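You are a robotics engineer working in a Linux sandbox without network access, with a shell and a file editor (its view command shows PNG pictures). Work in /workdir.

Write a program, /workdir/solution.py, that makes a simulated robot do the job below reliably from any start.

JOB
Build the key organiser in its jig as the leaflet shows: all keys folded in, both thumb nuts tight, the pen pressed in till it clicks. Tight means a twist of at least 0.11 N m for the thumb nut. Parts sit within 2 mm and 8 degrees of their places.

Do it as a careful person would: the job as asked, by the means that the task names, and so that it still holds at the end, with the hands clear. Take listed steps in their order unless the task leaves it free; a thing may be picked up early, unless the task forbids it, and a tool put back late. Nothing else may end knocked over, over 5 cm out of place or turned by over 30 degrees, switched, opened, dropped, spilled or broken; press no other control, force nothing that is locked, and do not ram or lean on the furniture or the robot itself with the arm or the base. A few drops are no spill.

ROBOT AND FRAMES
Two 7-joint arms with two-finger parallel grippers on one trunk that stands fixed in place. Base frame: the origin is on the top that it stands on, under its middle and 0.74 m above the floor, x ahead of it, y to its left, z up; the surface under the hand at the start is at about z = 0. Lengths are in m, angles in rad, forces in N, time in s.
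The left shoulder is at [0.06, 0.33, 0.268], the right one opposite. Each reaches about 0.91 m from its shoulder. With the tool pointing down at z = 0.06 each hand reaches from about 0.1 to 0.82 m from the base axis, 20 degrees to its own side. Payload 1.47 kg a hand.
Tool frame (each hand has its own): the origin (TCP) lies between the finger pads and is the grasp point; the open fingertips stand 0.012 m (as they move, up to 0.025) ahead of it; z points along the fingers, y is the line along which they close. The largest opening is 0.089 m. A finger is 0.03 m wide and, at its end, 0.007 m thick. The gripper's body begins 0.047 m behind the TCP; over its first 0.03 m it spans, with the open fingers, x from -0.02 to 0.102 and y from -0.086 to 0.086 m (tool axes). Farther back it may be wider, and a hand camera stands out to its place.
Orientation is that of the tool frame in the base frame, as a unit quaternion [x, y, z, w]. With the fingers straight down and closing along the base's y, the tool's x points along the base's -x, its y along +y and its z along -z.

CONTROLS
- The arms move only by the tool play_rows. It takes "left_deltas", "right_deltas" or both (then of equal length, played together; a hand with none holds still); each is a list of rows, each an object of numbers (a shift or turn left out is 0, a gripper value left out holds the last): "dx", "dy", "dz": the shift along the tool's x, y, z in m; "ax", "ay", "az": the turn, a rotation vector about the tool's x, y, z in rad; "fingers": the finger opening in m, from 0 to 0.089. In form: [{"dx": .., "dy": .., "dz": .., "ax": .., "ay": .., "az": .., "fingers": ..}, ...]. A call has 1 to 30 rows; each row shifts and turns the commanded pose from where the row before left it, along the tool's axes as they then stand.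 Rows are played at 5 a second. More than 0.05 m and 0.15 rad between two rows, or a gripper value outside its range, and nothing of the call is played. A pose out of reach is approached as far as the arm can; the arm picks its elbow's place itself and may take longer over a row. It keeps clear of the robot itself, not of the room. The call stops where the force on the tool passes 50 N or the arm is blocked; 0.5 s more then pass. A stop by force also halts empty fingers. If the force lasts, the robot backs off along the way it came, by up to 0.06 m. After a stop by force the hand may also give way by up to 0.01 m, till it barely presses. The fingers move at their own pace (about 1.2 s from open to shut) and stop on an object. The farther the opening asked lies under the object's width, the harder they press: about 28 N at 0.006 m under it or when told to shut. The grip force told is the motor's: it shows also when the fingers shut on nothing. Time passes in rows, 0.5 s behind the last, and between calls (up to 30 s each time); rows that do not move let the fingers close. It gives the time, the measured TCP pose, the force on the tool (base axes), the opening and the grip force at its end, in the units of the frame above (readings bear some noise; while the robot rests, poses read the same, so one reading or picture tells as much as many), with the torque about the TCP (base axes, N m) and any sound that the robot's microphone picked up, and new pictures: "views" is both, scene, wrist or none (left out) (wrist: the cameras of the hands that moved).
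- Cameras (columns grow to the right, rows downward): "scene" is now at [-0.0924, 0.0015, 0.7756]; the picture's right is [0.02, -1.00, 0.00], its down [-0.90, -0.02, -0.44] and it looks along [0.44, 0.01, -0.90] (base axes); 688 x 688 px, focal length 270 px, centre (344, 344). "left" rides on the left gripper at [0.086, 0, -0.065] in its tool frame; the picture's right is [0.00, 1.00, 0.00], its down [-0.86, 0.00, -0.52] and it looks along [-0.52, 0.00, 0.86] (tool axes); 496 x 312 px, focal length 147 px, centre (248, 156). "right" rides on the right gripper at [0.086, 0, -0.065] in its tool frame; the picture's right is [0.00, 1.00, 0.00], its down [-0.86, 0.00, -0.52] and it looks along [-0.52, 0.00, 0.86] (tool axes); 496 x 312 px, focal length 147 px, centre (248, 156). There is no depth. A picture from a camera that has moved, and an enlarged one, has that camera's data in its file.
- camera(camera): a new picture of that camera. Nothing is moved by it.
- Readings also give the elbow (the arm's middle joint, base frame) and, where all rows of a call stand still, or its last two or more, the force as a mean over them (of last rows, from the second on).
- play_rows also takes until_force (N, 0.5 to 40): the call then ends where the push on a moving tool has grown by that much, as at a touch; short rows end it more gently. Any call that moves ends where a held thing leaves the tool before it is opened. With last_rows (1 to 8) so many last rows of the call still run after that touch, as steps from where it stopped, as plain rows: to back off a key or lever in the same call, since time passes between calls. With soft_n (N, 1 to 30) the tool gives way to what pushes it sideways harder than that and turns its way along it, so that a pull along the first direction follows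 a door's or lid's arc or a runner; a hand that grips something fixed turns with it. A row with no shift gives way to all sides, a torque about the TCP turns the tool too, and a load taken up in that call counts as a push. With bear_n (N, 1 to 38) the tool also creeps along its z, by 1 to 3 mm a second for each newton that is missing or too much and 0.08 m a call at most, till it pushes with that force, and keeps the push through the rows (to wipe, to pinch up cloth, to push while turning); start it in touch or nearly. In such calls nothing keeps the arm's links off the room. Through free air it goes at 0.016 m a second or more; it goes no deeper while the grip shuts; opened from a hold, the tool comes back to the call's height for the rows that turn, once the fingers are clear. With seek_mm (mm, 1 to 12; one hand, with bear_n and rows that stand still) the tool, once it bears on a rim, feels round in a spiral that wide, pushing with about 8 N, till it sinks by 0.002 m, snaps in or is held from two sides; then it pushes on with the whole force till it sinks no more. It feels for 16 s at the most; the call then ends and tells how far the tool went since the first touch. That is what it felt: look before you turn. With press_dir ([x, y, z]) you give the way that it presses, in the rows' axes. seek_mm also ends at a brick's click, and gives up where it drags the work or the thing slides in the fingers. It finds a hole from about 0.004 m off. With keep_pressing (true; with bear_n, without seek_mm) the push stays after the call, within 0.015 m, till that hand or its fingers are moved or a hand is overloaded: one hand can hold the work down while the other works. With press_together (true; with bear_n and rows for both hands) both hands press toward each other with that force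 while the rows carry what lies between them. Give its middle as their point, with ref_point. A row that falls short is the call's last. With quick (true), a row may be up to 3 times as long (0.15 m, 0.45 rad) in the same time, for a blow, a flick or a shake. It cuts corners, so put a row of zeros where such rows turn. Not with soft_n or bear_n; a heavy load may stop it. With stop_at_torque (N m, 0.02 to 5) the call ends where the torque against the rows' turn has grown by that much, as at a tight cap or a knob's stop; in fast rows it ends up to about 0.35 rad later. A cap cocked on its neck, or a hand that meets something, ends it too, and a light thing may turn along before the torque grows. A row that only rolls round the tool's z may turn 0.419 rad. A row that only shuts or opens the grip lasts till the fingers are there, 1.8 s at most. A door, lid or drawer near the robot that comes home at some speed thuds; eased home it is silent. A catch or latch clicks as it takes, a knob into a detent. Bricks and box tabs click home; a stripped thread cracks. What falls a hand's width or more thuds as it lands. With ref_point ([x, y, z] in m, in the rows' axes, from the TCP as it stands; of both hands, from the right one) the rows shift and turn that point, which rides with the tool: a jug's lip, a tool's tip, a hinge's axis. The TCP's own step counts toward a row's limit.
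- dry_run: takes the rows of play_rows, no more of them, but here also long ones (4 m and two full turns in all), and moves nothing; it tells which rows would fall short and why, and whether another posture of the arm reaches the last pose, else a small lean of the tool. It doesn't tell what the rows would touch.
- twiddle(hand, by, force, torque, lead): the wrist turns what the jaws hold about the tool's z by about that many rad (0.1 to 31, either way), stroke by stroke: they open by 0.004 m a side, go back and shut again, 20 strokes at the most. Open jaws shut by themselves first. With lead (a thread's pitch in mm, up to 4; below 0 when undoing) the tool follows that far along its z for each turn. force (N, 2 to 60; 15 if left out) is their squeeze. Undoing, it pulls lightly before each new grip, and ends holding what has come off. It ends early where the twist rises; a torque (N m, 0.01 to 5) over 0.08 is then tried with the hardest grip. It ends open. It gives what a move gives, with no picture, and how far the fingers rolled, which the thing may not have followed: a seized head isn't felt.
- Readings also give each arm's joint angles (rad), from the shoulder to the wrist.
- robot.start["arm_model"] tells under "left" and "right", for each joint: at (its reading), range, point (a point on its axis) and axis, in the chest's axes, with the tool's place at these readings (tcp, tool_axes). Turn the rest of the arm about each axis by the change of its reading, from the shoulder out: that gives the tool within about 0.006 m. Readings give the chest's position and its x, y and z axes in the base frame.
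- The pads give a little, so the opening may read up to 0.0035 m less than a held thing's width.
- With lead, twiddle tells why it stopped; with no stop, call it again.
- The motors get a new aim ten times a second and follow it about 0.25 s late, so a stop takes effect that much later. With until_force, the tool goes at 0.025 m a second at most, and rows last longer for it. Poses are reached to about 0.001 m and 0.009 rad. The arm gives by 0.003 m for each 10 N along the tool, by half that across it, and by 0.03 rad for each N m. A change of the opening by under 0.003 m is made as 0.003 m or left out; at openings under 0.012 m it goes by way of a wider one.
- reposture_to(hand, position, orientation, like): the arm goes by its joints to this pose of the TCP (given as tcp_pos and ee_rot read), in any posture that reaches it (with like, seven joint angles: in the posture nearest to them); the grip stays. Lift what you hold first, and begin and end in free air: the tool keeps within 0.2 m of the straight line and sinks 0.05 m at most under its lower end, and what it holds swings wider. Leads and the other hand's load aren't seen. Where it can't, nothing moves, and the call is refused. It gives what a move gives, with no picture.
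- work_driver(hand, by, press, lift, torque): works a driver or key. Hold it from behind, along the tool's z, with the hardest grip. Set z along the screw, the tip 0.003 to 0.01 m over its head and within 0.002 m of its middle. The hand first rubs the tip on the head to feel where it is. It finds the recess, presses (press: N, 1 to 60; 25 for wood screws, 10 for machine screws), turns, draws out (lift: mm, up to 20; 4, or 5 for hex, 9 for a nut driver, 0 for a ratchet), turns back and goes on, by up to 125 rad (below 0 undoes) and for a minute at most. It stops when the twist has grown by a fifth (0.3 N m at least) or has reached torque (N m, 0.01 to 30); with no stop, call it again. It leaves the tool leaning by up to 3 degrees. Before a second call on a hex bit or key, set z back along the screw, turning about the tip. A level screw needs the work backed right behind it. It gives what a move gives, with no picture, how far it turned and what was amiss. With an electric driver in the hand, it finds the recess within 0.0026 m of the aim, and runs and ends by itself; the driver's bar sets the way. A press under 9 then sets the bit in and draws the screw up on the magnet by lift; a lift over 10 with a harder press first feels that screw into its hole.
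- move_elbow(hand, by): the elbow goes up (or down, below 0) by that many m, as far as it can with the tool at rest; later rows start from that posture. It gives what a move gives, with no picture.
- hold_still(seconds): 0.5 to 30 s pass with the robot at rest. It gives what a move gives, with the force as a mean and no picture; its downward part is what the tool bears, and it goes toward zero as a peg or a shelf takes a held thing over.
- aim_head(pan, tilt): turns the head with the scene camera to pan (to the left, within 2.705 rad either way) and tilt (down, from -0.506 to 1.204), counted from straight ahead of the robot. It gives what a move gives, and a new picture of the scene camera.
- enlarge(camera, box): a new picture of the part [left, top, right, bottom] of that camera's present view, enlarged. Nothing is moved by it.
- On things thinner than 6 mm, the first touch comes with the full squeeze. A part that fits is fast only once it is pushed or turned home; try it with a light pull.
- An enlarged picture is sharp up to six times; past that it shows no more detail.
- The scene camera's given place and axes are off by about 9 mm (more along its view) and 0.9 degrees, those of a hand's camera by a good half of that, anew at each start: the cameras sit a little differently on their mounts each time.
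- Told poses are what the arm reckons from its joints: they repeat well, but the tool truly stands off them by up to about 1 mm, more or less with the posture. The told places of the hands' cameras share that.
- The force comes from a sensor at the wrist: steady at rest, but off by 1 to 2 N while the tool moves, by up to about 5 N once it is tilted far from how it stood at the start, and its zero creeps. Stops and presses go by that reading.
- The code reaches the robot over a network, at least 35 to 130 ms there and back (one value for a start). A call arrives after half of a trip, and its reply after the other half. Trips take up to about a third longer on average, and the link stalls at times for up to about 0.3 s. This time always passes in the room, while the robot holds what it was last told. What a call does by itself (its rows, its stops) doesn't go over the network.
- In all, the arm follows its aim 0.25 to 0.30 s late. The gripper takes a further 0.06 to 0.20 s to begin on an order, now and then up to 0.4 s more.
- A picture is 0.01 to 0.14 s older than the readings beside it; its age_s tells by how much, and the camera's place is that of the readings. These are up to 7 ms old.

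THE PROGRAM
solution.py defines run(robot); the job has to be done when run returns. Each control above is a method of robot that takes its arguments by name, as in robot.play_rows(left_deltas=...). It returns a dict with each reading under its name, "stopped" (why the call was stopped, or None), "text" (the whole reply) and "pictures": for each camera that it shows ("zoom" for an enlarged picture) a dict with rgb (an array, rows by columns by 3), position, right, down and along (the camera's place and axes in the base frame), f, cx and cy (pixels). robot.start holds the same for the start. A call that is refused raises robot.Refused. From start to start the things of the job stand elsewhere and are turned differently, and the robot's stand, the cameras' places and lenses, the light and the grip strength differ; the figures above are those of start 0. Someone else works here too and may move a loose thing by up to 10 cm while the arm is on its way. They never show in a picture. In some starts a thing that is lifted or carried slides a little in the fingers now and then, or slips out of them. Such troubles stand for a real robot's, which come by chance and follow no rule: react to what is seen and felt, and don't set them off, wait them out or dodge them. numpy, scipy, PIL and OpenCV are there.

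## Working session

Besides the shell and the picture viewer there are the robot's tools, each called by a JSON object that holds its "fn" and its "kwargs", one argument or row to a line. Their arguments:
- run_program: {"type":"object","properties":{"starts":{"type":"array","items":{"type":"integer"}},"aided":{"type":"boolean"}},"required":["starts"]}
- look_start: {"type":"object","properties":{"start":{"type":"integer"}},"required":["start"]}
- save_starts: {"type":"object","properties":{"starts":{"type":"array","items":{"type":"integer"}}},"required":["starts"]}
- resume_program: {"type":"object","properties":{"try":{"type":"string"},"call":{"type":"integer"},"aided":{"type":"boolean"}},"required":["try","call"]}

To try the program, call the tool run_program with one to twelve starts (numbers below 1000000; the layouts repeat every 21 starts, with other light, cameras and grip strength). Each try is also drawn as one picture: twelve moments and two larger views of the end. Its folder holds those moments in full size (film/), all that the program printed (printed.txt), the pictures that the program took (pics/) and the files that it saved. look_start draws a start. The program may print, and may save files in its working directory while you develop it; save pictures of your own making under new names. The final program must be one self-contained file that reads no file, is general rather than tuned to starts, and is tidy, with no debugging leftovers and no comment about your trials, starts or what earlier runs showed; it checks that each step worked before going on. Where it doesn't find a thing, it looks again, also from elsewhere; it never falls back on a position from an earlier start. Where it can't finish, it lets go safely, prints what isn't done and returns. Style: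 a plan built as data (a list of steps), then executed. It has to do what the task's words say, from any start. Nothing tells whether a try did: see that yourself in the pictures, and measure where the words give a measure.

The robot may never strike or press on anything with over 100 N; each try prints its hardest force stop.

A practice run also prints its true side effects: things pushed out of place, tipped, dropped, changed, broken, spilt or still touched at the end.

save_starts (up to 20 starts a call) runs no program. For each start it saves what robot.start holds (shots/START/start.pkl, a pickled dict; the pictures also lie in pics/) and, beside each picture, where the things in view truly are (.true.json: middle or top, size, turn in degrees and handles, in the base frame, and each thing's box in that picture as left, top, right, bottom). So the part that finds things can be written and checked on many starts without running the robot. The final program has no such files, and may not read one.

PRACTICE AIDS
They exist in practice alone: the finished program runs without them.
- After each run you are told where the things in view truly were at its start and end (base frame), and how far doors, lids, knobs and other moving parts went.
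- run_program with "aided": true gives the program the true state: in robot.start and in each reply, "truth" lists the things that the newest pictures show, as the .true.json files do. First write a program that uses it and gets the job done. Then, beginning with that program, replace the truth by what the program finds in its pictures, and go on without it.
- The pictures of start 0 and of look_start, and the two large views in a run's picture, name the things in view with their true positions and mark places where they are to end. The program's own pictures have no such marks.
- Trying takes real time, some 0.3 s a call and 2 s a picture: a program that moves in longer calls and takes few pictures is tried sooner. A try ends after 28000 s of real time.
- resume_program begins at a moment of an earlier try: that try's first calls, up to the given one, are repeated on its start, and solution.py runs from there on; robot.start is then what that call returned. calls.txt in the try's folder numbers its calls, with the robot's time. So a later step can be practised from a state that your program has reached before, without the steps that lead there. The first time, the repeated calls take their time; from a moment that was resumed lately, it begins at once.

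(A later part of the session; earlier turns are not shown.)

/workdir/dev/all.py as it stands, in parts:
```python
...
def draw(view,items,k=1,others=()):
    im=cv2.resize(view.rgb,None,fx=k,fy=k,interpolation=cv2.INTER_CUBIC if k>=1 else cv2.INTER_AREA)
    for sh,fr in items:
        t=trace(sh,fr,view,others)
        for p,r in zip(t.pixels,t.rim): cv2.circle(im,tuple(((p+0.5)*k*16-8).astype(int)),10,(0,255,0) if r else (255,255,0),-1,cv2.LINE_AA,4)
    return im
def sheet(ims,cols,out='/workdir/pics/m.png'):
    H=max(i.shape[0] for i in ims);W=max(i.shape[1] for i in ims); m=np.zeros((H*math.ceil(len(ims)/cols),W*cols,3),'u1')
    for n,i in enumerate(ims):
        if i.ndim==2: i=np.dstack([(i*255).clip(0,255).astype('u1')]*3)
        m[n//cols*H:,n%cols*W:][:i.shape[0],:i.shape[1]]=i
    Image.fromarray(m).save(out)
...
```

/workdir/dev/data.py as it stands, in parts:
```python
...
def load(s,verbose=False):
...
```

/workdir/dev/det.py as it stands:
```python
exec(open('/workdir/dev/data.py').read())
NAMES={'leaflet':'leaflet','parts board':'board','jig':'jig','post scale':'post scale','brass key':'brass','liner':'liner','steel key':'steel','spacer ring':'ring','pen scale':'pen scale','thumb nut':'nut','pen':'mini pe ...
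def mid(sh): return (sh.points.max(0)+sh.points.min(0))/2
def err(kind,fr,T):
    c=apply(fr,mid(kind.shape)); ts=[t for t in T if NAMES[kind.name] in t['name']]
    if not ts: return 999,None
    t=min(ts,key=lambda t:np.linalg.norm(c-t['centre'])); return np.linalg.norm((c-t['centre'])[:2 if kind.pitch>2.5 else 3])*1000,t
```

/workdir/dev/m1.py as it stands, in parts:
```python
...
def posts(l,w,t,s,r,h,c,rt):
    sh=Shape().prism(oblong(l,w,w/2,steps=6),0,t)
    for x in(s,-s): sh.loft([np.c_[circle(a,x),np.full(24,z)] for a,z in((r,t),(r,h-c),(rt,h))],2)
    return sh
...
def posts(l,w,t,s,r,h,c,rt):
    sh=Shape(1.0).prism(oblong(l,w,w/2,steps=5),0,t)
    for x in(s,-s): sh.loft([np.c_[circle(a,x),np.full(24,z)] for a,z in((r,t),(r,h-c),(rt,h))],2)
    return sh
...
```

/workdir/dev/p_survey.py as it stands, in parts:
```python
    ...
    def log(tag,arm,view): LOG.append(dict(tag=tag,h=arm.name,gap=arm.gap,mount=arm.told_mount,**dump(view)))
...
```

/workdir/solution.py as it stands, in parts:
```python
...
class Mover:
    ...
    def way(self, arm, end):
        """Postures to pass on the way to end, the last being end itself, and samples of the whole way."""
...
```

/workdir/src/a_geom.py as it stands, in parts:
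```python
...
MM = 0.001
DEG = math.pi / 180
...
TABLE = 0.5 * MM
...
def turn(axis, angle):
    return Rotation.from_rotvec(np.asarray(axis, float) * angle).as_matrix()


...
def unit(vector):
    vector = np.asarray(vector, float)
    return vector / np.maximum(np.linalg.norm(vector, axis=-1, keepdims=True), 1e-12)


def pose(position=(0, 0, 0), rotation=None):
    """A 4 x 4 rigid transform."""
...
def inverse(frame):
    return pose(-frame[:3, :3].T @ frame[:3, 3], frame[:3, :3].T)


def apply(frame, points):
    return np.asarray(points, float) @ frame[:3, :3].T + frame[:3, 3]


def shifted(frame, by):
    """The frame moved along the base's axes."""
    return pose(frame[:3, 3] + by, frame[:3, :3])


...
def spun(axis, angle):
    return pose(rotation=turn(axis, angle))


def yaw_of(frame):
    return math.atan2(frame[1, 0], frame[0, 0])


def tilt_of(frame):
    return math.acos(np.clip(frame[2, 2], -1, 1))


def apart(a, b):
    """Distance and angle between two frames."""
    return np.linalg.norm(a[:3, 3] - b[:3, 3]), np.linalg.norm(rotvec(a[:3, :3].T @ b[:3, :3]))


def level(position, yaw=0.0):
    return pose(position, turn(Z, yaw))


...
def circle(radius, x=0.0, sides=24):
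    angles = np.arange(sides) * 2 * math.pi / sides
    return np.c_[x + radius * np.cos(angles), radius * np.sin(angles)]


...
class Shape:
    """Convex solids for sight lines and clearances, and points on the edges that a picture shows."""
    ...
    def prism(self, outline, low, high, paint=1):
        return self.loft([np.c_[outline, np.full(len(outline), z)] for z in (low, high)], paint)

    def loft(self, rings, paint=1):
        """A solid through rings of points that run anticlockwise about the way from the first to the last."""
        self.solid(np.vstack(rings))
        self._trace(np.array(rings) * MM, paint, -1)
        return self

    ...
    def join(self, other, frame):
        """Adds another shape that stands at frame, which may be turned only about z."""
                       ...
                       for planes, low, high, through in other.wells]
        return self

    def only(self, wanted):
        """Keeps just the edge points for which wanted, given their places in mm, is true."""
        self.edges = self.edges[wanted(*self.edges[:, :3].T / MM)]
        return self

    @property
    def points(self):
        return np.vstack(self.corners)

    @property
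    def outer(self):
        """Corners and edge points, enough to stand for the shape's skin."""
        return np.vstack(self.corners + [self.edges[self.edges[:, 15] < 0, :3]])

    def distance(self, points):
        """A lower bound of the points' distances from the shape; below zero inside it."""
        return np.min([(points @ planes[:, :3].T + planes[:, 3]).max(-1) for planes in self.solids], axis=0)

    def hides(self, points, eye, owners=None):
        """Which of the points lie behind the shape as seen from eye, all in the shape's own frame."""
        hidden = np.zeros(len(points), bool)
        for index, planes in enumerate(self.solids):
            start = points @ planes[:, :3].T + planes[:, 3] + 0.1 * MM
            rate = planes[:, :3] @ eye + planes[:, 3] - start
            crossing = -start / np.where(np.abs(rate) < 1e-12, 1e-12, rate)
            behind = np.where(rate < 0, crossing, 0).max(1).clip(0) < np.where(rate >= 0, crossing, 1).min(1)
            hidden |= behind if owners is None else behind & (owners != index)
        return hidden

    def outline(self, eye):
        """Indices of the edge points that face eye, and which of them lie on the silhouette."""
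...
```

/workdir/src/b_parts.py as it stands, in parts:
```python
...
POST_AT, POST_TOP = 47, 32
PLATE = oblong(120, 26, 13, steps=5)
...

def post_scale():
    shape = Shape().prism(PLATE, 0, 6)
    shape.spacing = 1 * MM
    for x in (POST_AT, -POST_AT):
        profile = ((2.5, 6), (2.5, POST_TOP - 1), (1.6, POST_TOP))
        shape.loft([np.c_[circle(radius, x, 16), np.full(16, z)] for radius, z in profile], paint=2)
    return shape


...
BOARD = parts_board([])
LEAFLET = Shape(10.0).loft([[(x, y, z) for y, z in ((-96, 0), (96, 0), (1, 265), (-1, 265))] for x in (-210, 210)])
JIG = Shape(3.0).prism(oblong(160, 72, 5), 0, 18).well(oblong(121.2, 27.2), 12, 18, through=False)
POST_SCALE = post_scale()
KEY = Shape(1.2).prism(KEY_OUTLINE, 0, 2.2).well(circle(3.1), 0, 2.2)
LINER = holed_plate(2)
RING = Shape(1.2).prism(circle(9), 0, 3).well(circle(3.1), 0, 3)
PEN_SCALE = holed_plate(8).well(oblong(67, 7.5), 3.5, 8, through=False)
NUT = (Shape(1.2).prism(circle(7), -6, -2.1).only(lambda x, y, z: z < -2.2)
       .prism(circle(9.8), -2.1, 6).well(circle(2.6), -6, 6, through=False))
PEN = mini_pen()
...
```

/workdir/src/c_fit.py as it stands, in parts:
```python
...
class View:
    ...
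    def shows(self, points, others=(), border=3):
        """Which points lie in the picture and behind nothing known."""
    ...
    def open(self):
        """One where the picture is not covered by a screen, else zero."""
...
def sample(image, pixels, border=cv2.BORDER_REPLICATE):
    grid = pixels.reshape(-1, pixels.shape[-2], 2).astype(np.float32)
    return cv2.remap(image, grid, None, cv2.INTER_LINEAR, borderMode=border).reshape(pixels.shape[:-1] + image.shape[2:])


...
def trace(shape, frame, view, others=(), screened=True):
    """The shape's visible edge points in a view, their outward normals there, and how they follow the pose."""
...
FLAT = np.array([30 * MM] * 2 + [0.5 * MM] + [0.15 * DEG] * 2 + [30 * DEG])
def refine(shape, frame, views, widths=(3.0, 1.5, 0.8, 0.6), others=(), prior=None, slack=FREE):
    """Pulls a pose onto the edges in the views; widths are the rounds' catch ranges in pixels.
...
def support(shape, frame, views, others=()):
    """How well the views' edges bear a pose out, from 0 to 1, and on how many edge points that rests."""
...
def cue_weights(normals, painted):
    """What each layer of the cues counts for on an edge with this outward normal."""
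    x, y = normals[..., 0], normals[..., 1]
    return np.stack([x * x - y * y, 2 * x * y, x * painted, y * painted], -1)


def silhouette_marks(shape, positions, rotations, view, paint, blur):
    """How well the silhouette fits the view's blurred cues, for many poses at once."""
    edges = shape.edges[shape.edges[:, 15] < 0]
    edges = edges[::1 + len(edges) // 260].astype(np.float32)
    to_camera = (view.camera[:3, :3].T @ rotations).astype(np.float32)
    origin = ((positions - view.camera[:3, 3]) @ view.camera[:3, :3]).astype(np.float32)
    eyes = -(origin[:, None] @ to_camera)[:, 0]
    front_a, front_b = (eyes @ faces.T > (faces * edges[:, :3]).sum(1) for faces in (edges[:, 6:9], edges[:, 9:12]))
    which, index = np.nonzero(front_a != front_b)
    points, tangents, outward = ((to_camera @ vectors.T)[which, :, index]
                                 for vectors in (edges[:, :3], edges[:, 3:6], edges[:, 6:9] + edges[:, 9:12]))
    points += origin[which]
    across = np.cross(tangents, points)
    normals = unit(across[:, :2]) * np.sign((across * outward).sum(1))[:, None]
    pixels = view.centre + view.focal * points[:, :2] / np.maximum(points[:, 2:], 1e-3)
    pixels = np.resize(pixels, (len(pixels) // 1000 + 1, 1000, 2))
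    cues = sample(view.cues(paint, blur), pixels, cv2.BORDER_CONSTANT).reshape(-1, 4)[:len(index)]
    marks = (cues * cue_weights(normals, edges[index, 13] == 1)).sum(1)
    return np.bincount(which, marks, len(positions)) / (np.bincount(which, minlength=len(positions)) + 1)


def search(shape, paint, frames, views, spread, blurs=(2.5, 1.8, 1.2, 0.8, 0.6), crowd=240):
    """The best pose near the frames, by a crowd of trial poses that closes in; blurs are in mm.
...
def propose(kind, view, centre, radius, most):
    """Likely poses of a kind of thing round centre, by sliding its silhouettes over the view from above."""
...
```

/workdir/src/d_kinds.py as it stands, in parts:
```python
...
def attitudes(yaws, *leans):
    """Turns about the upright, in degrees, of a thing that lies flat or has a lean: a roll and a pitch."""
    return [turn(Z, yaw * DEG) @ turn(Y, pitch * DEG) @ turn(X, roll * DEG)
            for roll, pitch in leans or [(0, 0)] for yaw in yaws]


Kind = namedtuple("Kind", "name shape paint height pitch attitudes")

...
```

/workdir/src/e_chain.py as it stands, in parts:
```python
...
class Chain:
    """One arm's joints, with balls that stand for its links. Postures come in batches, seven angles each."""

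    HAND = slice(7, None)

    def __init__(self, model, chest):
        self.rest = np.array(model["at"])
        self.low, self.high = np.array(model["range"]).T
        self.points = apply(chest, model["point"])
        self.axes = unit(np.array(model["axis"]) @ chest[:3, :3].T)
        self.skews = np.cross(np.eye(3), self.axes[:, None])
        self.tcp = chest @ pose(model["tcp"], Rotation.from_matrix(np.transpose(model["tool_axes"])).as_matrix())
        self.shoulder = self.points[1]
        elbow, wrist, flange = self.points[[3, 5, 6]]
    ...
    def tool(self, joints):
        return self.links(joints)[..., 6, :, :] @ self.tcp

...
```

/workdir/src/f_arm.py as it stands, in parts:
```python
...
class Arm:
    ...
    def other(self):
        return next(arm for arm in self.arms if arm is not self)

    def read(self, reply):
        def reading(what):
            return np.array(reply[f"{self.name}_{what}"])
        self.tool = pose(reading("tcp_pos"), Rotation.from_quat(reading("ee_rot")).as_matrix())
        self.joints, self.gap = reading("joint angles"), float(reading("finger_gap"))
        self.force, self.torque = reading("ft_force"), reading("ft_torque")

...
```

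```bash
cd /workdir; df -h . | tail -1; python3 - <<'E'
import re
def sub(p,a,b):
    t=open(p).read(); assert t.count(a)==1,(p,a,t.count(a)); open(p,'w').write(t.replace(a,b))
# geometry
sub('src/a_geom.py','''    @property
    def outer(self):
        """Corners and edge points, enough to stand for the shape's skin."""
        return np.vstack(self.corners + [self.edges[self.edges[:, 15] < 0, :3]])
''','''    @property
    def middle(self):
        return (self.points.min(0) + self.points.max(0)) / 2

    @cached_property
    def skin(self):
        """Points along the edges of the solids, some millimetres apart."""
        points = []
        for corners in self.corners:
            hull = ConvexHull(corners)
            for face, (simplex, neighbours) in enumerate(zip(hull.simplices, hull.neighbors)):
                for k, neighbour in enumerate(neighbours):
                    if face < neighbour and hull.equations[face, :3] @ hull.equations[neighbour, :3] < 0.8:
                        a, b = corners[np.delete(simplex, k)]
                        points.append(np.linspace(a, b, int(np.linalg.norm(b - a) / (4 * MM)) + 2))
        points = np.vstack(points)
        return points[np.unique((points / (1.5 * MM)).round(), axis=0, return_index=True)[1]]
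''')
sub('src/a_geom.py','''def level(position, yaw=0.0):''','''def about(point, frame):
    """The turn of the frame, made about that point."""
    return pose(point) @ frame @ pose(-np.asarray(point))


def righted(frame):
    """The frame turned upright by the shortest way."""
    return pose(frame[:3, 3], turn(unit(np.cross(frame[:3, 2], Z)), tilt_of(frame)) @ frame[:3, :3])


def level(position, yaw=0.0):''')
# parts
sub('src/b_parts.py','''def post_scale():
    shape = Shape().prism(PLATE, 0, 6)
    shape.spacing = 1 * MM
    for x in (POST_AT, -POST_AT):
        profile = ((2.5, 6), (2.5, POST_TOP - 1), (1.6, POST_TOP))
        shape.loft([np.c_[circle(radius, x, 16), np.full(16, z)] for radius, z in profile], paint=2)
    return shape
''','''def posts():
    shape, profile = Shape(1.0), ((2.5, 6), (2.5, POST_TOP - 1), (1.6, POST_TOP))
    for x in (POST_AT, -POST_AT):
        shape.loft([np.c_[circle(radius, x, 16), np.full(16, z)] for radius, z in profile], paint=2)
    return shape
''')
sub('src/b_parts.py',"POST_SCALE = post_scale()","POSTS = posts()\nPOST_SCALE = Shape().prism(PLATE, 0, 6).join(POSTS, np.eye(4))")
sub('src/e_chain.py',"    HAND = slice(7, None)\n\n","")
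t=open('src/d_kinds.py').read(); t=t[:t.index('Kind = namedtuple')]
t+='''class Kind:
    """A kind of thing: its looks, the height, grid and attitudes at which it is sought, and its symmetry.

    It fits its place in so many turns about its z. A twin is a half turn that is easily mistaken for none."""

    def __init__(self, name, shape, paint, height, pitch, attitudes, turns=2, twin=None, reversible=False):
        self.name, self.shape, self.paint = name, shape, paint
        self.height, self.pitch, self.attitudes = height, pitch, attitudes
        self.turns = [spun(Z, 2 * math.pi * k / turns) for k in range(turns)]
        self.twin = None if twin is None else about(shape.middle, spun(twin, math.pi))
        self.round, self.reversible = turns > 2, reversible

    def tidy(self, frame):
        """The same pose with its better face up and, if the thing is round, its y level."""
        if self.reversible and frame[2, 2] < 0:
            frame = frame @ about(self.shape.middle, spun(X, math.pi))
        if self.round:
            side = unit(np.cross(Z, frame[:3, 2])) if abs(frame[2, 2]) < math.cos(2 * DEG) else Y
            frame = frame @ spun(Z, math.atan2(-side @ frame[:3, 0], side @ frame[:3, 1]))
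        return frame


PLATE_ATTITUDES = attitudes(range(0, 180, 4), (0, 0), (0, 18), (35, 0))
KEY_ATTITUDES = attitudes(range(0, 360, 8)) + attitudes(range(0, 360, 12), (45, 0), (0, 35))
RING_ATTITUDES = attitudes([0]) + attitudes(range(0, 360, 45), (40, 0))
NUT_ATTITUDES = attitudes([0]) + attitudes(range(0, 360, 30), (22, 0), (52, 0), (90, 0))
PEN_ATTITUDES = attitudes(range(0, 360, 8), (0, 0), (75, 0), (-75, 0))

A_LEAFLET = Kind("leaflet", LEAFLET, grey, 132.5, 5, attitudes(range(60, 121, 3)))
A_BOARD = Kind("parts board", BOARD, grey, 6, 4, attitudes(range(0, 180, 3)))
A_JIG = Kind("jig", JIG, grey, 9, 3, attitudes(range(0, 180, 4)))
A_POST_SCALE = Kind("post scale", POST_SCALE, blue, 28, 2, PLATE_ATTITUDES)
A_BRASS_KEY = Kind("brass key", KEY, brassy, 15, 1.3, KEY_ATTITUDES, turns=1, twin=X)
A_LINER = Kind("liner", LINER, red, 15, 2, PLATE_ATTITUDES, reversible=True)
A_STEEL_KEY = Kind("steel key", KEY, white, 15, 1.3, KEY_ATTITUDES, turns=1, twin=X)
A_RING = Kind("spacer ring", RING, white, 15, 1, RING_ATTITUDES, turns=12, reversible=True)
A_PEN_SCALE = Kind("pen scale", PEN_SCALE, blue, 18, 2, PLATE_ATTITUDES, twin=X)
A_NUT = Kind("thumb nut", NUT, black, 10, 1, NUT_ATTITUDES, turns=12, twin=X)
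A_PEN = Kind("pen", PEN, steel_or_orange, 9, 1.3, PEN_ATTITUDES, twin=Z)


# ---------------------------------------------------------------- recognising things

ROUGHLY = np.array([5 * MM, 5 * MM, 8 * MM, 18 * DEG, 18 * DEG, 8 * DEG])
NEARLY = np.array([2.5 * MM] * 3 + [6 * DEG] * 3)
RESTING_HEIGHTS = TABLE + np.array([0, 8, 16, 18]) * MM


class Thing:
    """Something that has been seen. In a hand it has a grip: its pose in the tool's frame."""

    def __init__(self, kind, frame, views=(), merit=0.0):
        self.kind, self.shape, self.frame = kind, kind.shape, frame
        self.views, self.merit = list(views), merit
        self.grip = self.width = None

    @property
    def centre(self):
        return apply(self.frame, self.shape.middle)

    def overlaps(self, other):
        """The share of this thing that lies in the other, give or take a little."""
        return np.mean(other.shape.distance(apply(inverse(other.frame) @ self.frame, self.shape.skin)) < 2.5 * MM)


def showing(shape, frame, views, others=()):
    """Those of the views that show a fair share of the shape."""
    return [view for view in views if view.shows(apply(frame, shape.skin), others).mean() > 0.4]


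def likeness(kind, frame, views, others=()):
    """How well the silhouette's blurred edges, the sharp edges and the paint within bear a pose out, in sum."""
    marks = []
    for view in showing(kind.shape, frame, views, others):
        found = trace(kind.shape, frame, view, others)
        edges = kind.shape.edges[found.index]
        rim = found.rim & (edges[:, 13] == 1) & (edges[:, 15] < 0)
        if rim.sum() > 8:
            pixels, normals, scale = found.pixels[rim][None], found.normals[rim], found.scale[rim, None] * MM
            cues = sample(view.cues(kind.paint, 1.5 ** round(math.log(max(0.6 * scale.mean(), 1), 1.5))), pixels)
            paint = kind.paint(sample(view.tone, pixels - 1.8 * scale * normals)).mean()
            marks.append(min((cues * cue_weights(normals, True)).sum(-1).mean(), 1.2) * min(1, 4 * paint)
                         + support(kind.shape, frame, [view], others)[0] + paint / 2)
    return sum(marks) / (len(marks) + 0.02)


def rested(kind, frame, views, others):
    """The pose laid flat on the surface under it, if the views agree with that."""
    flat = righted(frame) if frame[2, 2] > 0 else righted(frame @ spun(X, math.pi)) @ spun(X, math.pi)
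    lifts = RESTING_HEIGHTS - apply(flat, kind.shape.points)[:, 2].min()
    lift = lifts[np.abs(lifts).argmin()]
    if apart(flat, frame)[1] > 14 * DEG or abs(lift) > 4 * MM:
        return frame
    sight = flat[:3, 3] - views[0].camera[:3, 3]
    flat = shifted(flat, lift * (sight / sight[2] if len(views) == 1 else Z))
    flat = refine(kind.shape, flat, views, (2.5, 1.5, 0.8, 0.6), others, slack=FLAT)
    free, bound = (support(kind.shape, each, views, others)[0] for each in (frame, flat))
    return flat if bound > free - 0.06 else frame


def recognise(kind, frame, views, spread=ROUGHLY, others=()):
    """The thing of this kind that fits best near the frame."""
    frames = [search(kind.shape, kind.paint, [frame], views, spread)]
    if kind.twin is not None:
        frames.append(search(kind.shape, kind.paint, [frames[0] @ kind.twin], views, NEARLY, (1.2, 0.8, 0.6)))
    frames = [refine(kind.shape, each, views, (2, 1.2, 0.8, 0.6), others) for each in frames]
    frame = max(frames, key=lambda each: likeness(kind, each, views, others) + 0.04 * each[2, 2])
    frame = kind.tidy(rested(kind, frame, views, others))
    sunk = not -4 * MM < apply(frame, kind.shape.points)[:, 2].min() < 48 * MM
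    return Thing(kind, frame, views, 0.0 if sunk else likeness(kind, frame, views, others))


def spot(kind, views, centre, radius, others=()):
    """What might be things of this kind round centre, the likeliest first."""
    proposals = sorted((each for view in views for each in propose(kind, view, centre, radius, 6)), key=lambda p: -p[0])
    things, tried = [], []
    for _, frame in proposals:
        place = apply(frame, kind.shape.middle)
        if len(things) < 6 and all(np.linalg.norm(place - each) > 9 * MM for each in tried):
            things.append(recognise(kind, frame, showing(kind.shape, frame, views) or views, others=others))
            tried += [place, things[-1].centre]
    return sorted(things, key=lambda thing: -thing.merit)


def spot_fixtures(kind, views, centre, radius):
    """What might be large things of this kind that stand flat on the table, the likeliest first."""
    things, spread = [], np.array([10 * MM, 10 * MM, 1 * MM, 0, 0, 3 * DEG])
    for _, frame in (each for view in views for each in propose(kind, view, centre, radius, 4)):
        frame = level(np.r_[frame[:2, 3], TABLE], yaw_of(frame))
        seeing = showing(kind.shape, frame, views) or views
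        frame = search(kind.shape, kind.paint, [frame], seeing, spread, (8, 5, 3), 80)
        marks = [silhouette_marks(kind.shape, frame[None, :3, 3], frame[None, :3, :3], view, kind.paint, 1.5)
                 for view in seeing]
        things.append(Thing(kind, level(np.r_[frame[:2, 3], TABLE], yaw_of(frame)), seeing, np.mean(marks)))
    return sorted(things, key=lambda thing: -thing.merit)
'''
open('src/d_kinds.py','w').write(t)
E
cat > /tmp/a.py <<'E'
exec(open('/workdir/dev/det.py').read())
for s in map(int,sys.argv[1:]):
    O,B,T=load(s); t0=time.time(); o=f'{s} '
    for kind in (A_LEAFLET,A_BOARD,A_JIG):
        R=spot_fixtures(kind,O,np.array([0.35,-0.05,0]),0.5); g=[round(float(t.merit),2) for t in R if err(kind,t.frame,T)[0]<12]; b=[t.merit for t in R if err(kind,t.frame,T)[0]>=12]
        o+=f'{kind.name[:4]} {g[:1]+g[-1:]}/{max(b+[0]):.2f} '
    print(o,f'{time.time()-t0:.0f}s'); o='   '
    for V in (B[:2],B[2:]):
        c=min([np.array(t['centre']) for t in T if 'board' in t['name']],key=lambda c:np.linalg.norm(c[:2]-V[0].tool[:2,3]))
        for kind in ((A_POST_SCALE,A_BRASS_KEY,A_LINER,A_RING) if c[1]>-0.05 else (A_STEEL_KEY,A_PEN_SCALE,A_NUT,A_PEN)):
            R=spot(kind,V,c,0.17); o+=kind.name[:5]+' '; bad=[0]
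            for th in R:
                e,t=err(kind,th.frame,T)
                if e<10: o+=f'{th.merit:.2f}[{e:.0f}'+(f',{tilt_of(th.frame)/DEG:.0f}|{t["tilt"]}' if abs(tilt_of(th.frame)/DEG-t['tilt'])>3 else '')+']'
                else: bad.append(th.merit)
            o+=f'/{max(bad):.2f} '
    print(o,f'{time.time()-t0:.0f}s')
E
export OMP_NUM_THREADS=1; python3 /tmp/a.py 0 2 6 8 9 11 > /tmp/o1 2>&1 & python3 /tmp/a.py 12 13 14 16 17 19 > /tmp/o2 2>&1; wait; cat /tmp/o1 /tmp/o2
```

```text
/dev/vda        252G  1.8G   80G   3% /
0 leaf []/0.26 part [1.68, 1.32]/1.35 jig [1.45, 1.45]/0.94  3s
   post  2.26[1]/1.07 brass 2.32[2]2.10[2]/1.49 liner 2.27[1]/0.78 space 2.44[1]2.40[1]/1.22 steel 2.48[1]2.45[1]2.45[1]/0.56 pen s 2.40[0]/1.31 thumb 1.96[2,39|21]1.95[1]/1.11 pen 2.06[1,5|0]/1.50  24s
2 leaf []/0.20 part [1.67, 1.39]/1.33 jig [1.48, 1.48]/0.95  3s
   post  2.26[1]/0.43 brass 2.14[2]/0.84 liner 2.48[1]/0.63 space 2.36[2]/1.53 steel 2.39[2]2.38[2]/1.72 pen s 2.32[1]/1.33 thumb 2.22[2]2.00[1]/1.11 pen 2.23[2]/1.31  25s
6 leaf [0.2, 0.2]/0.28 part [1.39, 0.93]/0.82 jig [1.03, 1.0]/0.79  3s
   post  2.04[2]/0.50 brass 1.94[1]1.91[1]/1.24 liner 2.33[1]/0.75 space 2.22[0,23|0]2.13[1]/1.36 steel 2.46[1]2.40[1]/1.20 pen s 2.34[1]/1.00 thumb 2.41[1]1.57[5,13|90]/1.22 pen 1.76[5,0|90]/1.39  25s
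8 leaf []/0.25 part [1.66, 1.45]/1.23 jig [1.3, 1.3]/0.84  4s
   post  2.47[1]/0.61 brass 2.46[2]2.37[2]/1.48 liner 2.50[1]/0.63 space 2.52[1]2.47[2]/1.50 steel 2.52[3]2.51[4]/1.49 pen s 2.41[2]/1.21 thumb 2.28[2]1.72[2,43|90]/1.10 pen 2.02[2,144|0]/0.75  23s
9 leaf []/0.24 part [1.64, 1.16]/0.79 jig [1.43, 1.43]/0.93  3s
   steel 2.52[2]2.48[2]/1.51 pen s 2.44[1]/0.00 thumb 2.51[1]2.41[0]/1.04 pen 1.94[6,25|49]/0.64 post  2.16[1]/0.55 brass 2.24[1]1.34[4,63|8]/0.00 liner 2.51[1]/0.71 space 2.50[1]2.49[0]/1.36  25s
11 leaf []/0.25 part [1.17, 0.86]/0.78 jig [1.08, 1.04]/0.82  3s
   post  2.33[2]2.33[2]/0.37 brass 1.63[2]1.39[1,20|14]/1.29 liner 2.52[1]/0.77 space 2.49[2]2.43[2]/1.40 steel 2.37[1]2.33[1]/1.72 pen s 2.25[4]/1.36 thumb 1.76[3,42|21]1.64[4,58|0]/1.11 pen 1.69[4,116|124]/0.00  27s
12 leaf []/0.31 part [1.6, 1.16]/0.94 jig [1.29, 1.29]/0.85  4s
   post  2.27[1]/0.71 brass 2.27[1]1.55[1]/1.44 liner 2.51[1]/0.66 space 2.37[1,15|0]1.51[4,49|0]/1.28 steel 2.39[1]2.36[2]/1.41 pen s 2.42[3,173|0]/1.59 thumb 2.34[4,4|0]0.00[4]/0.43 pen 1.73[2,60|90]/1.52  27s
13 leaf []/0.28 part [1.68, 1.19]/0.76 jig [1.36, 1.36]/0.86  4s
   post  2.40[1]/1.35 brass 2.06[1]1.98[1]/1.33 liner 2.51[1]/0.75 space 2.50[1]2.48[2]/1.18 steel 2.53[1]2.49[1]/1.62 pen s 2.38[1]/1.33 thumb 2.28[1]1.38[3,149|90]/1.05 pen 1.86[2,64|90]/1.58  26s
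14 leaf []/0.31 part [1.6, 1.16]/1.20 jig [1.25, 1.25]/0.82  3s
   post  2.24[1]/1.27 brass 1.75[2]1.59[1]/0.00 liner 2.39[0]/0.92 space 2.49[1]2.47[1]/1.57 steel 2.29[2]2.27[2]/1.29 pen s 2.36[1]/1.16 thumb 2.03[1]1.78[2,42|0]1.72[4,143|0]/1.13 pen 2.02[10,15|177]/0.61  24s
16 leaf []/0.25 part [1.62, 1.24]/1.17 jig [1.64, 1.63]/0.96  3s
   post  2.33[1]/0.70 brass 2.39[1]2.15[1]/1.24 liner 2.45[1]/0.99 space 2.50[1]2.45[2]/0.96 steel 2.46[1]2.41[1]/1.32 pen s 2.34[1]/1.45 thumb 2.31[1]2.24[1]/0.88 pen 2.06[1,93|90]/1.37  25s
17 leaf []/0.16 part [1.69, 1.25]/1.18 jig [1.63, 1.63]/0.80  3s
   post  2.31[1]2.30[1]/0.57 brass 2.32[2]2.26[2]/1.42 liner 2.53[1]/0.80 space 2.51[2]2.50[2]/1.37 steel 2.50[3]2.46[3]/1.32 pen s 2.40[1]/1.97 thumb 2.13[2]1.87[1]/1.17 pen 2.02[2,6|0]/1.95  25s
19 leaf []/0.23 part [1.74, 1.52]/1.29 jig [1.57, 1.57]/0.96  3s
   post  2.26[0]/0.36 brass 2.43[1]1.50[2,31|0]/1.09 liner 2.50[0]/0.71 space 2.44[0]2.42[1]/1.12 steel 2.38[2]2.34[2]/1.36 pen s 2.32[1]/1.26 thumb 2.17[1]2.16[1]/1.10 pen 1.94[3]/1.22  27s
```

```bash
cd /workdir; cat > dev/sub.py <<'E'
def sub(p,a,b):
    p='/workdir/src/'+p if '/' not in p else p
    t=open(p).read(); assert t.count(a)==1,(p,a[:60],t.count(a)); open(p,'w').write(t.replace(a,b))
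E
python3 - <<'E'
exec(open('/workdir/dev/sub.py').read())
sub('c_fit.py','''    edges = shape.edges[shape.edges[:, 15] < 0]
    edges = edges[::1 + len(edges) // 260].astype(np.float32)
''','''    edges = shape.edges[::1 + len(shape.edges) // 300].astype(np.float32)
''')
sub('c_fit.py','''    which, index = np.nonzero(front_a != front_b)
''','''    mouths = np.where(np.abs(edges[:, 8]) > 0.9, front_a, front_b)
    which, index = np.nonzero(np.where(edges[:, 15] < 0, front_a != front_b, mouths))
''')
sub('c_fit.py','"""How well the silhouette fits','"""How well the silhouette and the holes\' mouths fit')
sub('c_fit.py'," fit the view's blurred cues"," fit the view's blurred cues")
sub('d_kinds.py','''A twin is a half turn that is easily mistaken for none."""''','''Twins are turns that are easily mistaken for none."""''')
sub('d_kinds.py','twin=None, reversible','twins=(), reversible')
sub('d_kinds.py','self.twin = None if twin is None else about(shape.middle, spun(twin, math.pi))','self.twins = [about(shape.middle, pose(rotation=twin)) for twin in twins]')
t=open('src/d_kinds.py').read()
t=t.replace("turns=1, twin=X","turns=1, twins=FLIP").replace("PLATE_ATTITUDES, twin=X","PLATE_ATTITUDES, twins=FLIP").replace("turns=12, twin=X","turns=12, twins=NUT_TWINS").replace("twin=Z","twins=PEN_TWINS")
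t=t.replace("RING_ATTITUDES, turns=12,","RING_ATTITUDES, turns=12, twins=RING_ATTITUDES[1::2],")
t=t.replace("\nA_LEAFLET =","""FLIP = attitudes([0], (180, 0))
NUT_TWINS = FLIP + attitudes(range(0, 360, 60), (40, 0), (90, 0), (140, 0))
PEN_TWINS = attitudes([0, 180], *[(roll, 0) for roll in range(0, 360, 45)])

A_LEAFLET =""",1).replace("(-75, 0))\n\nFLIP","(-75, 0))\nFLIP")
a=t.index("    frames = [search(kind.shape, kind.paint, [frame], views, spread)]"); b=t.index("    frame = kind.tidy(rested")
t=t[:a]+'''    def worth(trial):
        return likeness(kind, trial, views, others) + 0.03 * trial[2, 2]

    def sharpened(trial):
        return refine(kind.shape, trial, views, (2, 1.2, 0.8, 0.6), others)

    frames = [sharpened(search(kind.shape, kind.paint, [frame], views, spread))]
    if worth(frames[0]) > 1:
        twins = [search(kind.shape, kind.paint, [frames[0] @ twin], views, TWIN_SPREAD, (1.5, 1, 0.7), 50)
                 for twin in kind.twins]
        frames += [sharpened(twin) for twin in sorted(twins, key=worth)[-5:]]
    frame = max(frames, key=worth)
'''+t[b:]
t=t.replace("RESTING_HEIGHTS =","TWIN_SPREAD = np.array([2 * MM] * 3 + [12 * DEG] * 3)\nRESTING_HEIGHTS =",1)
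open('src/d_kinds.py','w').write(t)
E
cat > /tmp/b.py <<'E'
exec(open('/workdir/dev/det.py').read())
O,B,T=load(0); kind=A_LEAFLET
print([t for t in T if 'leaflet' in t['name']][0]['centre'])
for c,r in (((0.35,-0.05,0),0.5),((0.55,0,0),0.3)):
  for v in O:
    print([(round(float(m),2),f[:2,3].round(3).tolist(),round(yaw_of(f)/DEG)) for m,f in propose(kind,v,np.array(c),r,4)])
  print([(round(float(t.merit),2),t.frame[:2,3].round(3).tolist()) for t in spot_fixtures(kind,O,np.array(c),r)])
fr=level((0.535,0.118,0),88*DEG); print([v.shows(apply(fr,LEAFLET.skin)).mean() for v in O])
sheet([draw(v,[(LEAFLET,fr)],0.6) for v in O],2)
E
export OMP_NUM_THREADS=1; python3 /tmp/b.py
```

```text
[0.535, 0.118, 0.133]
[(0.55, [0.477, 0.083], 90), (0.52, [0.477, 0.108], 87), (0.38, [0.478, -0.008], 90), (0.37, [0.327, 0.118], 93)]
[(0.65, [0.477, 0.072], 87), (0.62, [0.477, 0.047], 87), (0.55, [0.457, 0.097], 63), (0.52, [0.507, 0.147], 69)]
[(0.26, [0.489, 0.109]), (0.26, [0.482, 0.114]), (0.23, [0.493, 0.124]), (0.2, [0.301, 0.106]), (0.16, [0.447, 0.081]), (0.14, [0.502, 0.102]), (0.12, [0.513, 0.003]), (0.12, [0.513, 0.047])]
[(0.61, [0.542, 0.092], 90), (0.35, [0.543, 0.017], 90), (0.33, [0.703, -0.293], 90), (0.32, [0.703, -0.248], 90)]
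[(0.76, [0.542, 0.082], 90), (0.45, [0.582, 0.117], 96), (0.44, [0.538, 0.017], 90), (0.38, [0.703, -0.168], 90)]
[(0.65, [0.54, 0.116]), (0.64, [0.538, 0.116]), (0.43, [0.535, 0.007]), (0.42, [0.535, 0.007]), (0.38, [0.543, 0.118]), (0.07, [0.714, -0.155]), (0.07, [0.674, -0.271]), (0.07, [0.699, -0.266])]
[np.float64(0.8296019900497512), np.float64(0.7599502487562189)]
```

View /workdir/pics/m.png

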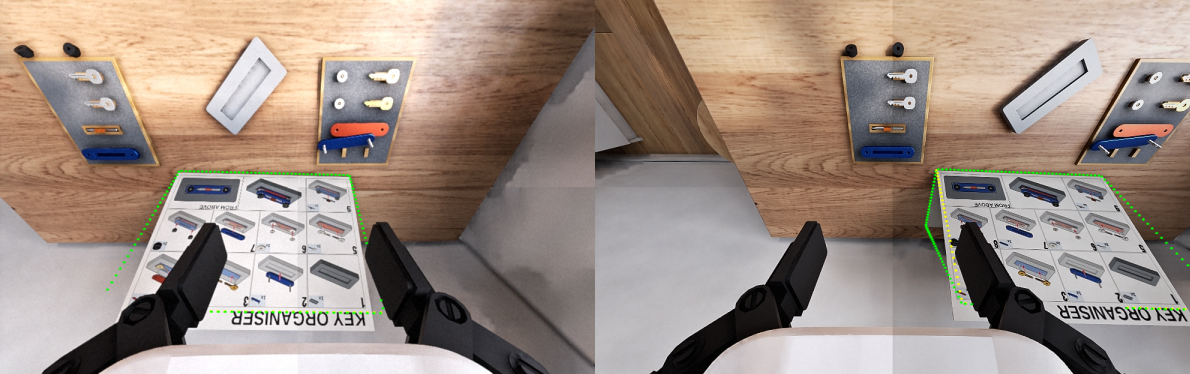

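```bash
cd /workdir; cat > /tmp/b.py <<'E'
exec(open('/workdir/dev/det.py').read())
D=[load(s) for s in (0,2,9,13,16)]
for ridge,top in ((0,265),(-20,265),(-30,265),(-38,265),(-46,265),(-60,265)):
  for back in (-96,ridge-2):
    sh=Shape(10.0).loft([[(x,y,z) for y,z in ((back,0),(96,0),(ridge+1,top),(ridge-1,top))] for x in (-210,210)]); o=[]
    for O,B,T in D:
        t=[t for t in T if 'leaflet' in t['name']][0]; fr=level(t['centre'][:2]+[0],(t['yaw']+180)*DEG)
        o.append(np.mean([silhouette_marks(sh,fr[None,:3,3],fr[None,:3,:3],v,grey,2.25) for v in O]))
    print(ridge,back,np.round(o,2))
E
export OMP_NUM_THREADS=1; python3 /tmp/b.py
```

```text
0 -96 [0.72 0.87 0.89 0.75 0.88]
0 -2 [0.72 0.9  0.92 0.78 0.94]
-20 -96 [0.7  0.86 0.87 0.77 0.93]
-20 -22 [0.7  0.91 0.93 0.81 0.98]
-30 -96 [0.75 0.94 0.94 0.86 0.98]
-30 -32 [0.76 0.98 0.99 0.88 1.03]
-38 -96 [0.88 1.06 1.03 0.97 1.04]
-38 -40 [0.89 1.1  1.08 0.99 1.07]
-46 -96 [1.   1.13 1.11 1.08 1.09]
-46 -48 [0.99 1.15 1.13 1.08 1.1 ]
-60 -96 [1.   1.07 1.06 1.   1.04]
-60 -62 [1.   1.09 1.09 1.01 1.05]
```

```bash
cd /workdir; sed -i 's/(96, 0), (1, 265), (-1, 265))\]/(96, 0), (-48, 265), (-52, 265))]/' src/b_parts.py
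python3 - <<'E'
t=open('/tmp/a.py').read()
t=t.replace("R=spot_fixtures(kind,O,np.array([0.35,-0.05,0]),0.5);","R=spot_fixtures(kind,O,*((np.array([0.55,0,0]),0.35) if kind is A_LEAFLET else (np.array([0.32,-0.05,0]),0.5))); R=[t for i,t in enumerate(R) if all(np.linalg.norm(t.centre-u.centre)>0.1 for u in R[:i])];")
open('/tmp/a.py','w').write(t)
E
export OMP_NUM_THREADS=1; python3 /tmp/a.py 0 2 6 8 9 11 > /tmp/o1 2>&1 & python3 /tmp/a.py 12 13 14 16 17 19 > /tmp/o2 2>&1; wait; cat /tmp/o1 /tmp/o2
```

```text
0 leaf [0.94, 0.94]/0.45 part [1.67, 1.67]/1.34 jig [1.11, 1.11]/0.80  2s
   post  2.26[1]/1.07 brass 2.32[2]2.10[2]/1.51 liner 2.27[1]/0.78 space 2.44[2]2.40[1]/1.22 steel 2.48[1]2.45[1]2.04[1,180|0]/0.00 pen s 2.40[0]/1.24 thumb 2.26[1]1.95[1]/1.11 pen 2.06[1,5|0]/1.50  22s
2 leaf [1.02, 1.02]/0.43 part [1.67, 1.4]/0.00 jig [1.2, 1.2]/0.82  2s
   post  2.26[1]/0.43 brass 2.14[2]/0.85 liner 2.47[1]/0.63 space 2.36[2]/1.53 steel 2.39[2]2.38[2]/1.66 pen s 2.32[1]/1.23 thumb 2.22[2]1.99[1]/1.19 pen 2.26[2,101|90]/1.44  24s
6 leaf [0.87, 0.87]/0.45 part [1.38, 0.92]/0.51 jig [0.83, 0.83]/0.65  2s
   post  2.04[2]/0.50 brass 1.94[1]1.91[1]/1.19 liner 2.33[1]/0.75 space 2.25[1,27|0]2.22[0,19|0]/1.35 steel 2.47[1]2.40[1]/1.17 pen s 2.34[1]/0.78 thumb 2.41[1]2.03[0,87|90]/1.25 pen 1.94[1,56|90]/1.40  21s
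8 leaf [0.9, 0.9]/0.37 part [1.67, 1.46]/0.00 jig [1.04, 1.04]/0.66  2s
   post  2.47[1]/0.61 brass 2.46[2]2.37[3]/1.47 liner 2.50[1]/0.63 space 2.52[1]2.46[2]/1.50 steel 2.52[3]2.51[4]/1.50 pen s 2.41[2]/1.20 thumb 2.29[2]2.13[2]/1.11 pen 2.02[2,144|0]/0.71  18s
9 leaf [0.95, 0.95]/0.44 part [1.66, 1.16]/0.66 jig [1.15, 1.15]/0.80  2s
   steel 2.51[2]2.48[2]/1.46 pen s 2.44[1]/0.37 thumb 2.52[1]2.40[0]/0.91 pen 1.94[6,25|49]/0.00 post  2.16[1]/0.55 brass 2.24[1]1.42[4,66|8]/1.31 liner 2.51[1]/0.70 space 2.50[1]2.49[0]/1.36  19s
11 leaf [0.75, 0.75]/0.11 part [1.18, 0.86]/0.40 jig [0.87, 0.87]/0.68  2s
   post  2.33[2]2.33[2]/0.37 brass 1.63[2]1.38[1,20|14]/1.27 liner 2.52[1]/0.77 space 2.49[2]2.43[2]/1.41 steel 2.37[1]2.33[1]/1.71 pen s 2.25[4]/1.31 thumb 1.93[4]1.78[4]/1.10 pen 0.00[5,156|124]/0.00  20s
12 leaf [1.11, 1.11]/0.22 part [1.61, 1.14]/0.47 jig [1.02, 1.02]/0.75  3s
   post  2.27[1]/0.71 brass 2.27[1]1.55[1]/1.44 liner 2.51[1]/0.66 space 2.43[1]1.52[4,50|0]/1.28 steel 2.39[1]2.36[2]/1.47 pen s 2.42[3,173|0]/1.53 thumb 2.33[4,4|0]0.00[4]/1.28 pen 1.73[1,60|90]/1.52  24s
13 leaf [0.95, 0.95]/0.47 part [1.68, 1.18]/0.59 jig [1.05, 1.05]/0.77  2s
   post  2.40[1]/1.35 brass 2.06[1]1.98[1]/1.39 liner 2.51[1]/0.75 space 2.49[1]2.48[2]/1.18 steel 2.53[1]2.49[1]/1.63 pen s 2.38[1]2.37[1,180|0]/1.29 thumb 2.28[1]2.06[2]/1.30 pen 1.97[1,103|90]/1.58  22s
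14 leaf [0.88, 0.88]/0.40 part [1.59, 1.14]/0.51 jig [1.02, 1.02]/0.71  2s
   post  2.24[1]/1.27 brass 1.75[2]1.59[1]/1.22 liner 2.39[0]/0.92 space 2.49[1]2.48[0]/1.56 steel 2.29[2]2.27[2]/1.29 pen s 2.36[1]1.54[6,152|0]/1.31 thumb 2.03[1]1.97[1]1.97[1]/1.12 pen 2.00[1]/0.64  20s
16 leaf [0.92, 0.92]/0.36 part [1.61, 1.27]/0.88 jig [1.25, 1.25]/0.69  2s
   post  2.33[1]/0.70 brass 2.39[1]2.15[1]/1.24 liner 2.45[1]/0.98 space 2.50[1]2.45[2]/0.96 steel 2.46[1]2.41[1]/1.32 pen s 2.36[1,180|0]2.34[1]/1.31 thumb 2.31[1]2.24[1]/0.89 pen 2.09[2,112|90]/1.31  19s
17 leaf []/0.45 part [1.69, 1.23]/0.77 jig [1.26, 1.26]/0.55  2s
   post  2.31[1]2.30[1]/0.57 brass 2.32[2]2.26[2]/1.41 liner 2.52[1]/0.80 space 2.51[1]2.51[2]/1.55 steel 2.50[3]2.46[3]/1.25 pen s 2.40[1]/0.87 thumb 2.14[2]1.87[1]/1.18 pen 2.12[6,171|0]/2.05  19s
19 leaf [0.92, 0.92]/0.40 part [1.73, 1.51]/0.70 jig [1.19, 1.19]/0.71  2s
   post  2.26[0]/0.36 brass 2.43[1]1.50[2,31|0]/1.09 liner 2.50[0]/0.71 space 2.44[0]2.42[1]/1.23 steel 2.38[2]2.34[2]/1.34 pen s 2.32[1]/1.21 thumb 2.17[1]2.16[1]/1.13 pen 1.94[3]/1.45  19s
```

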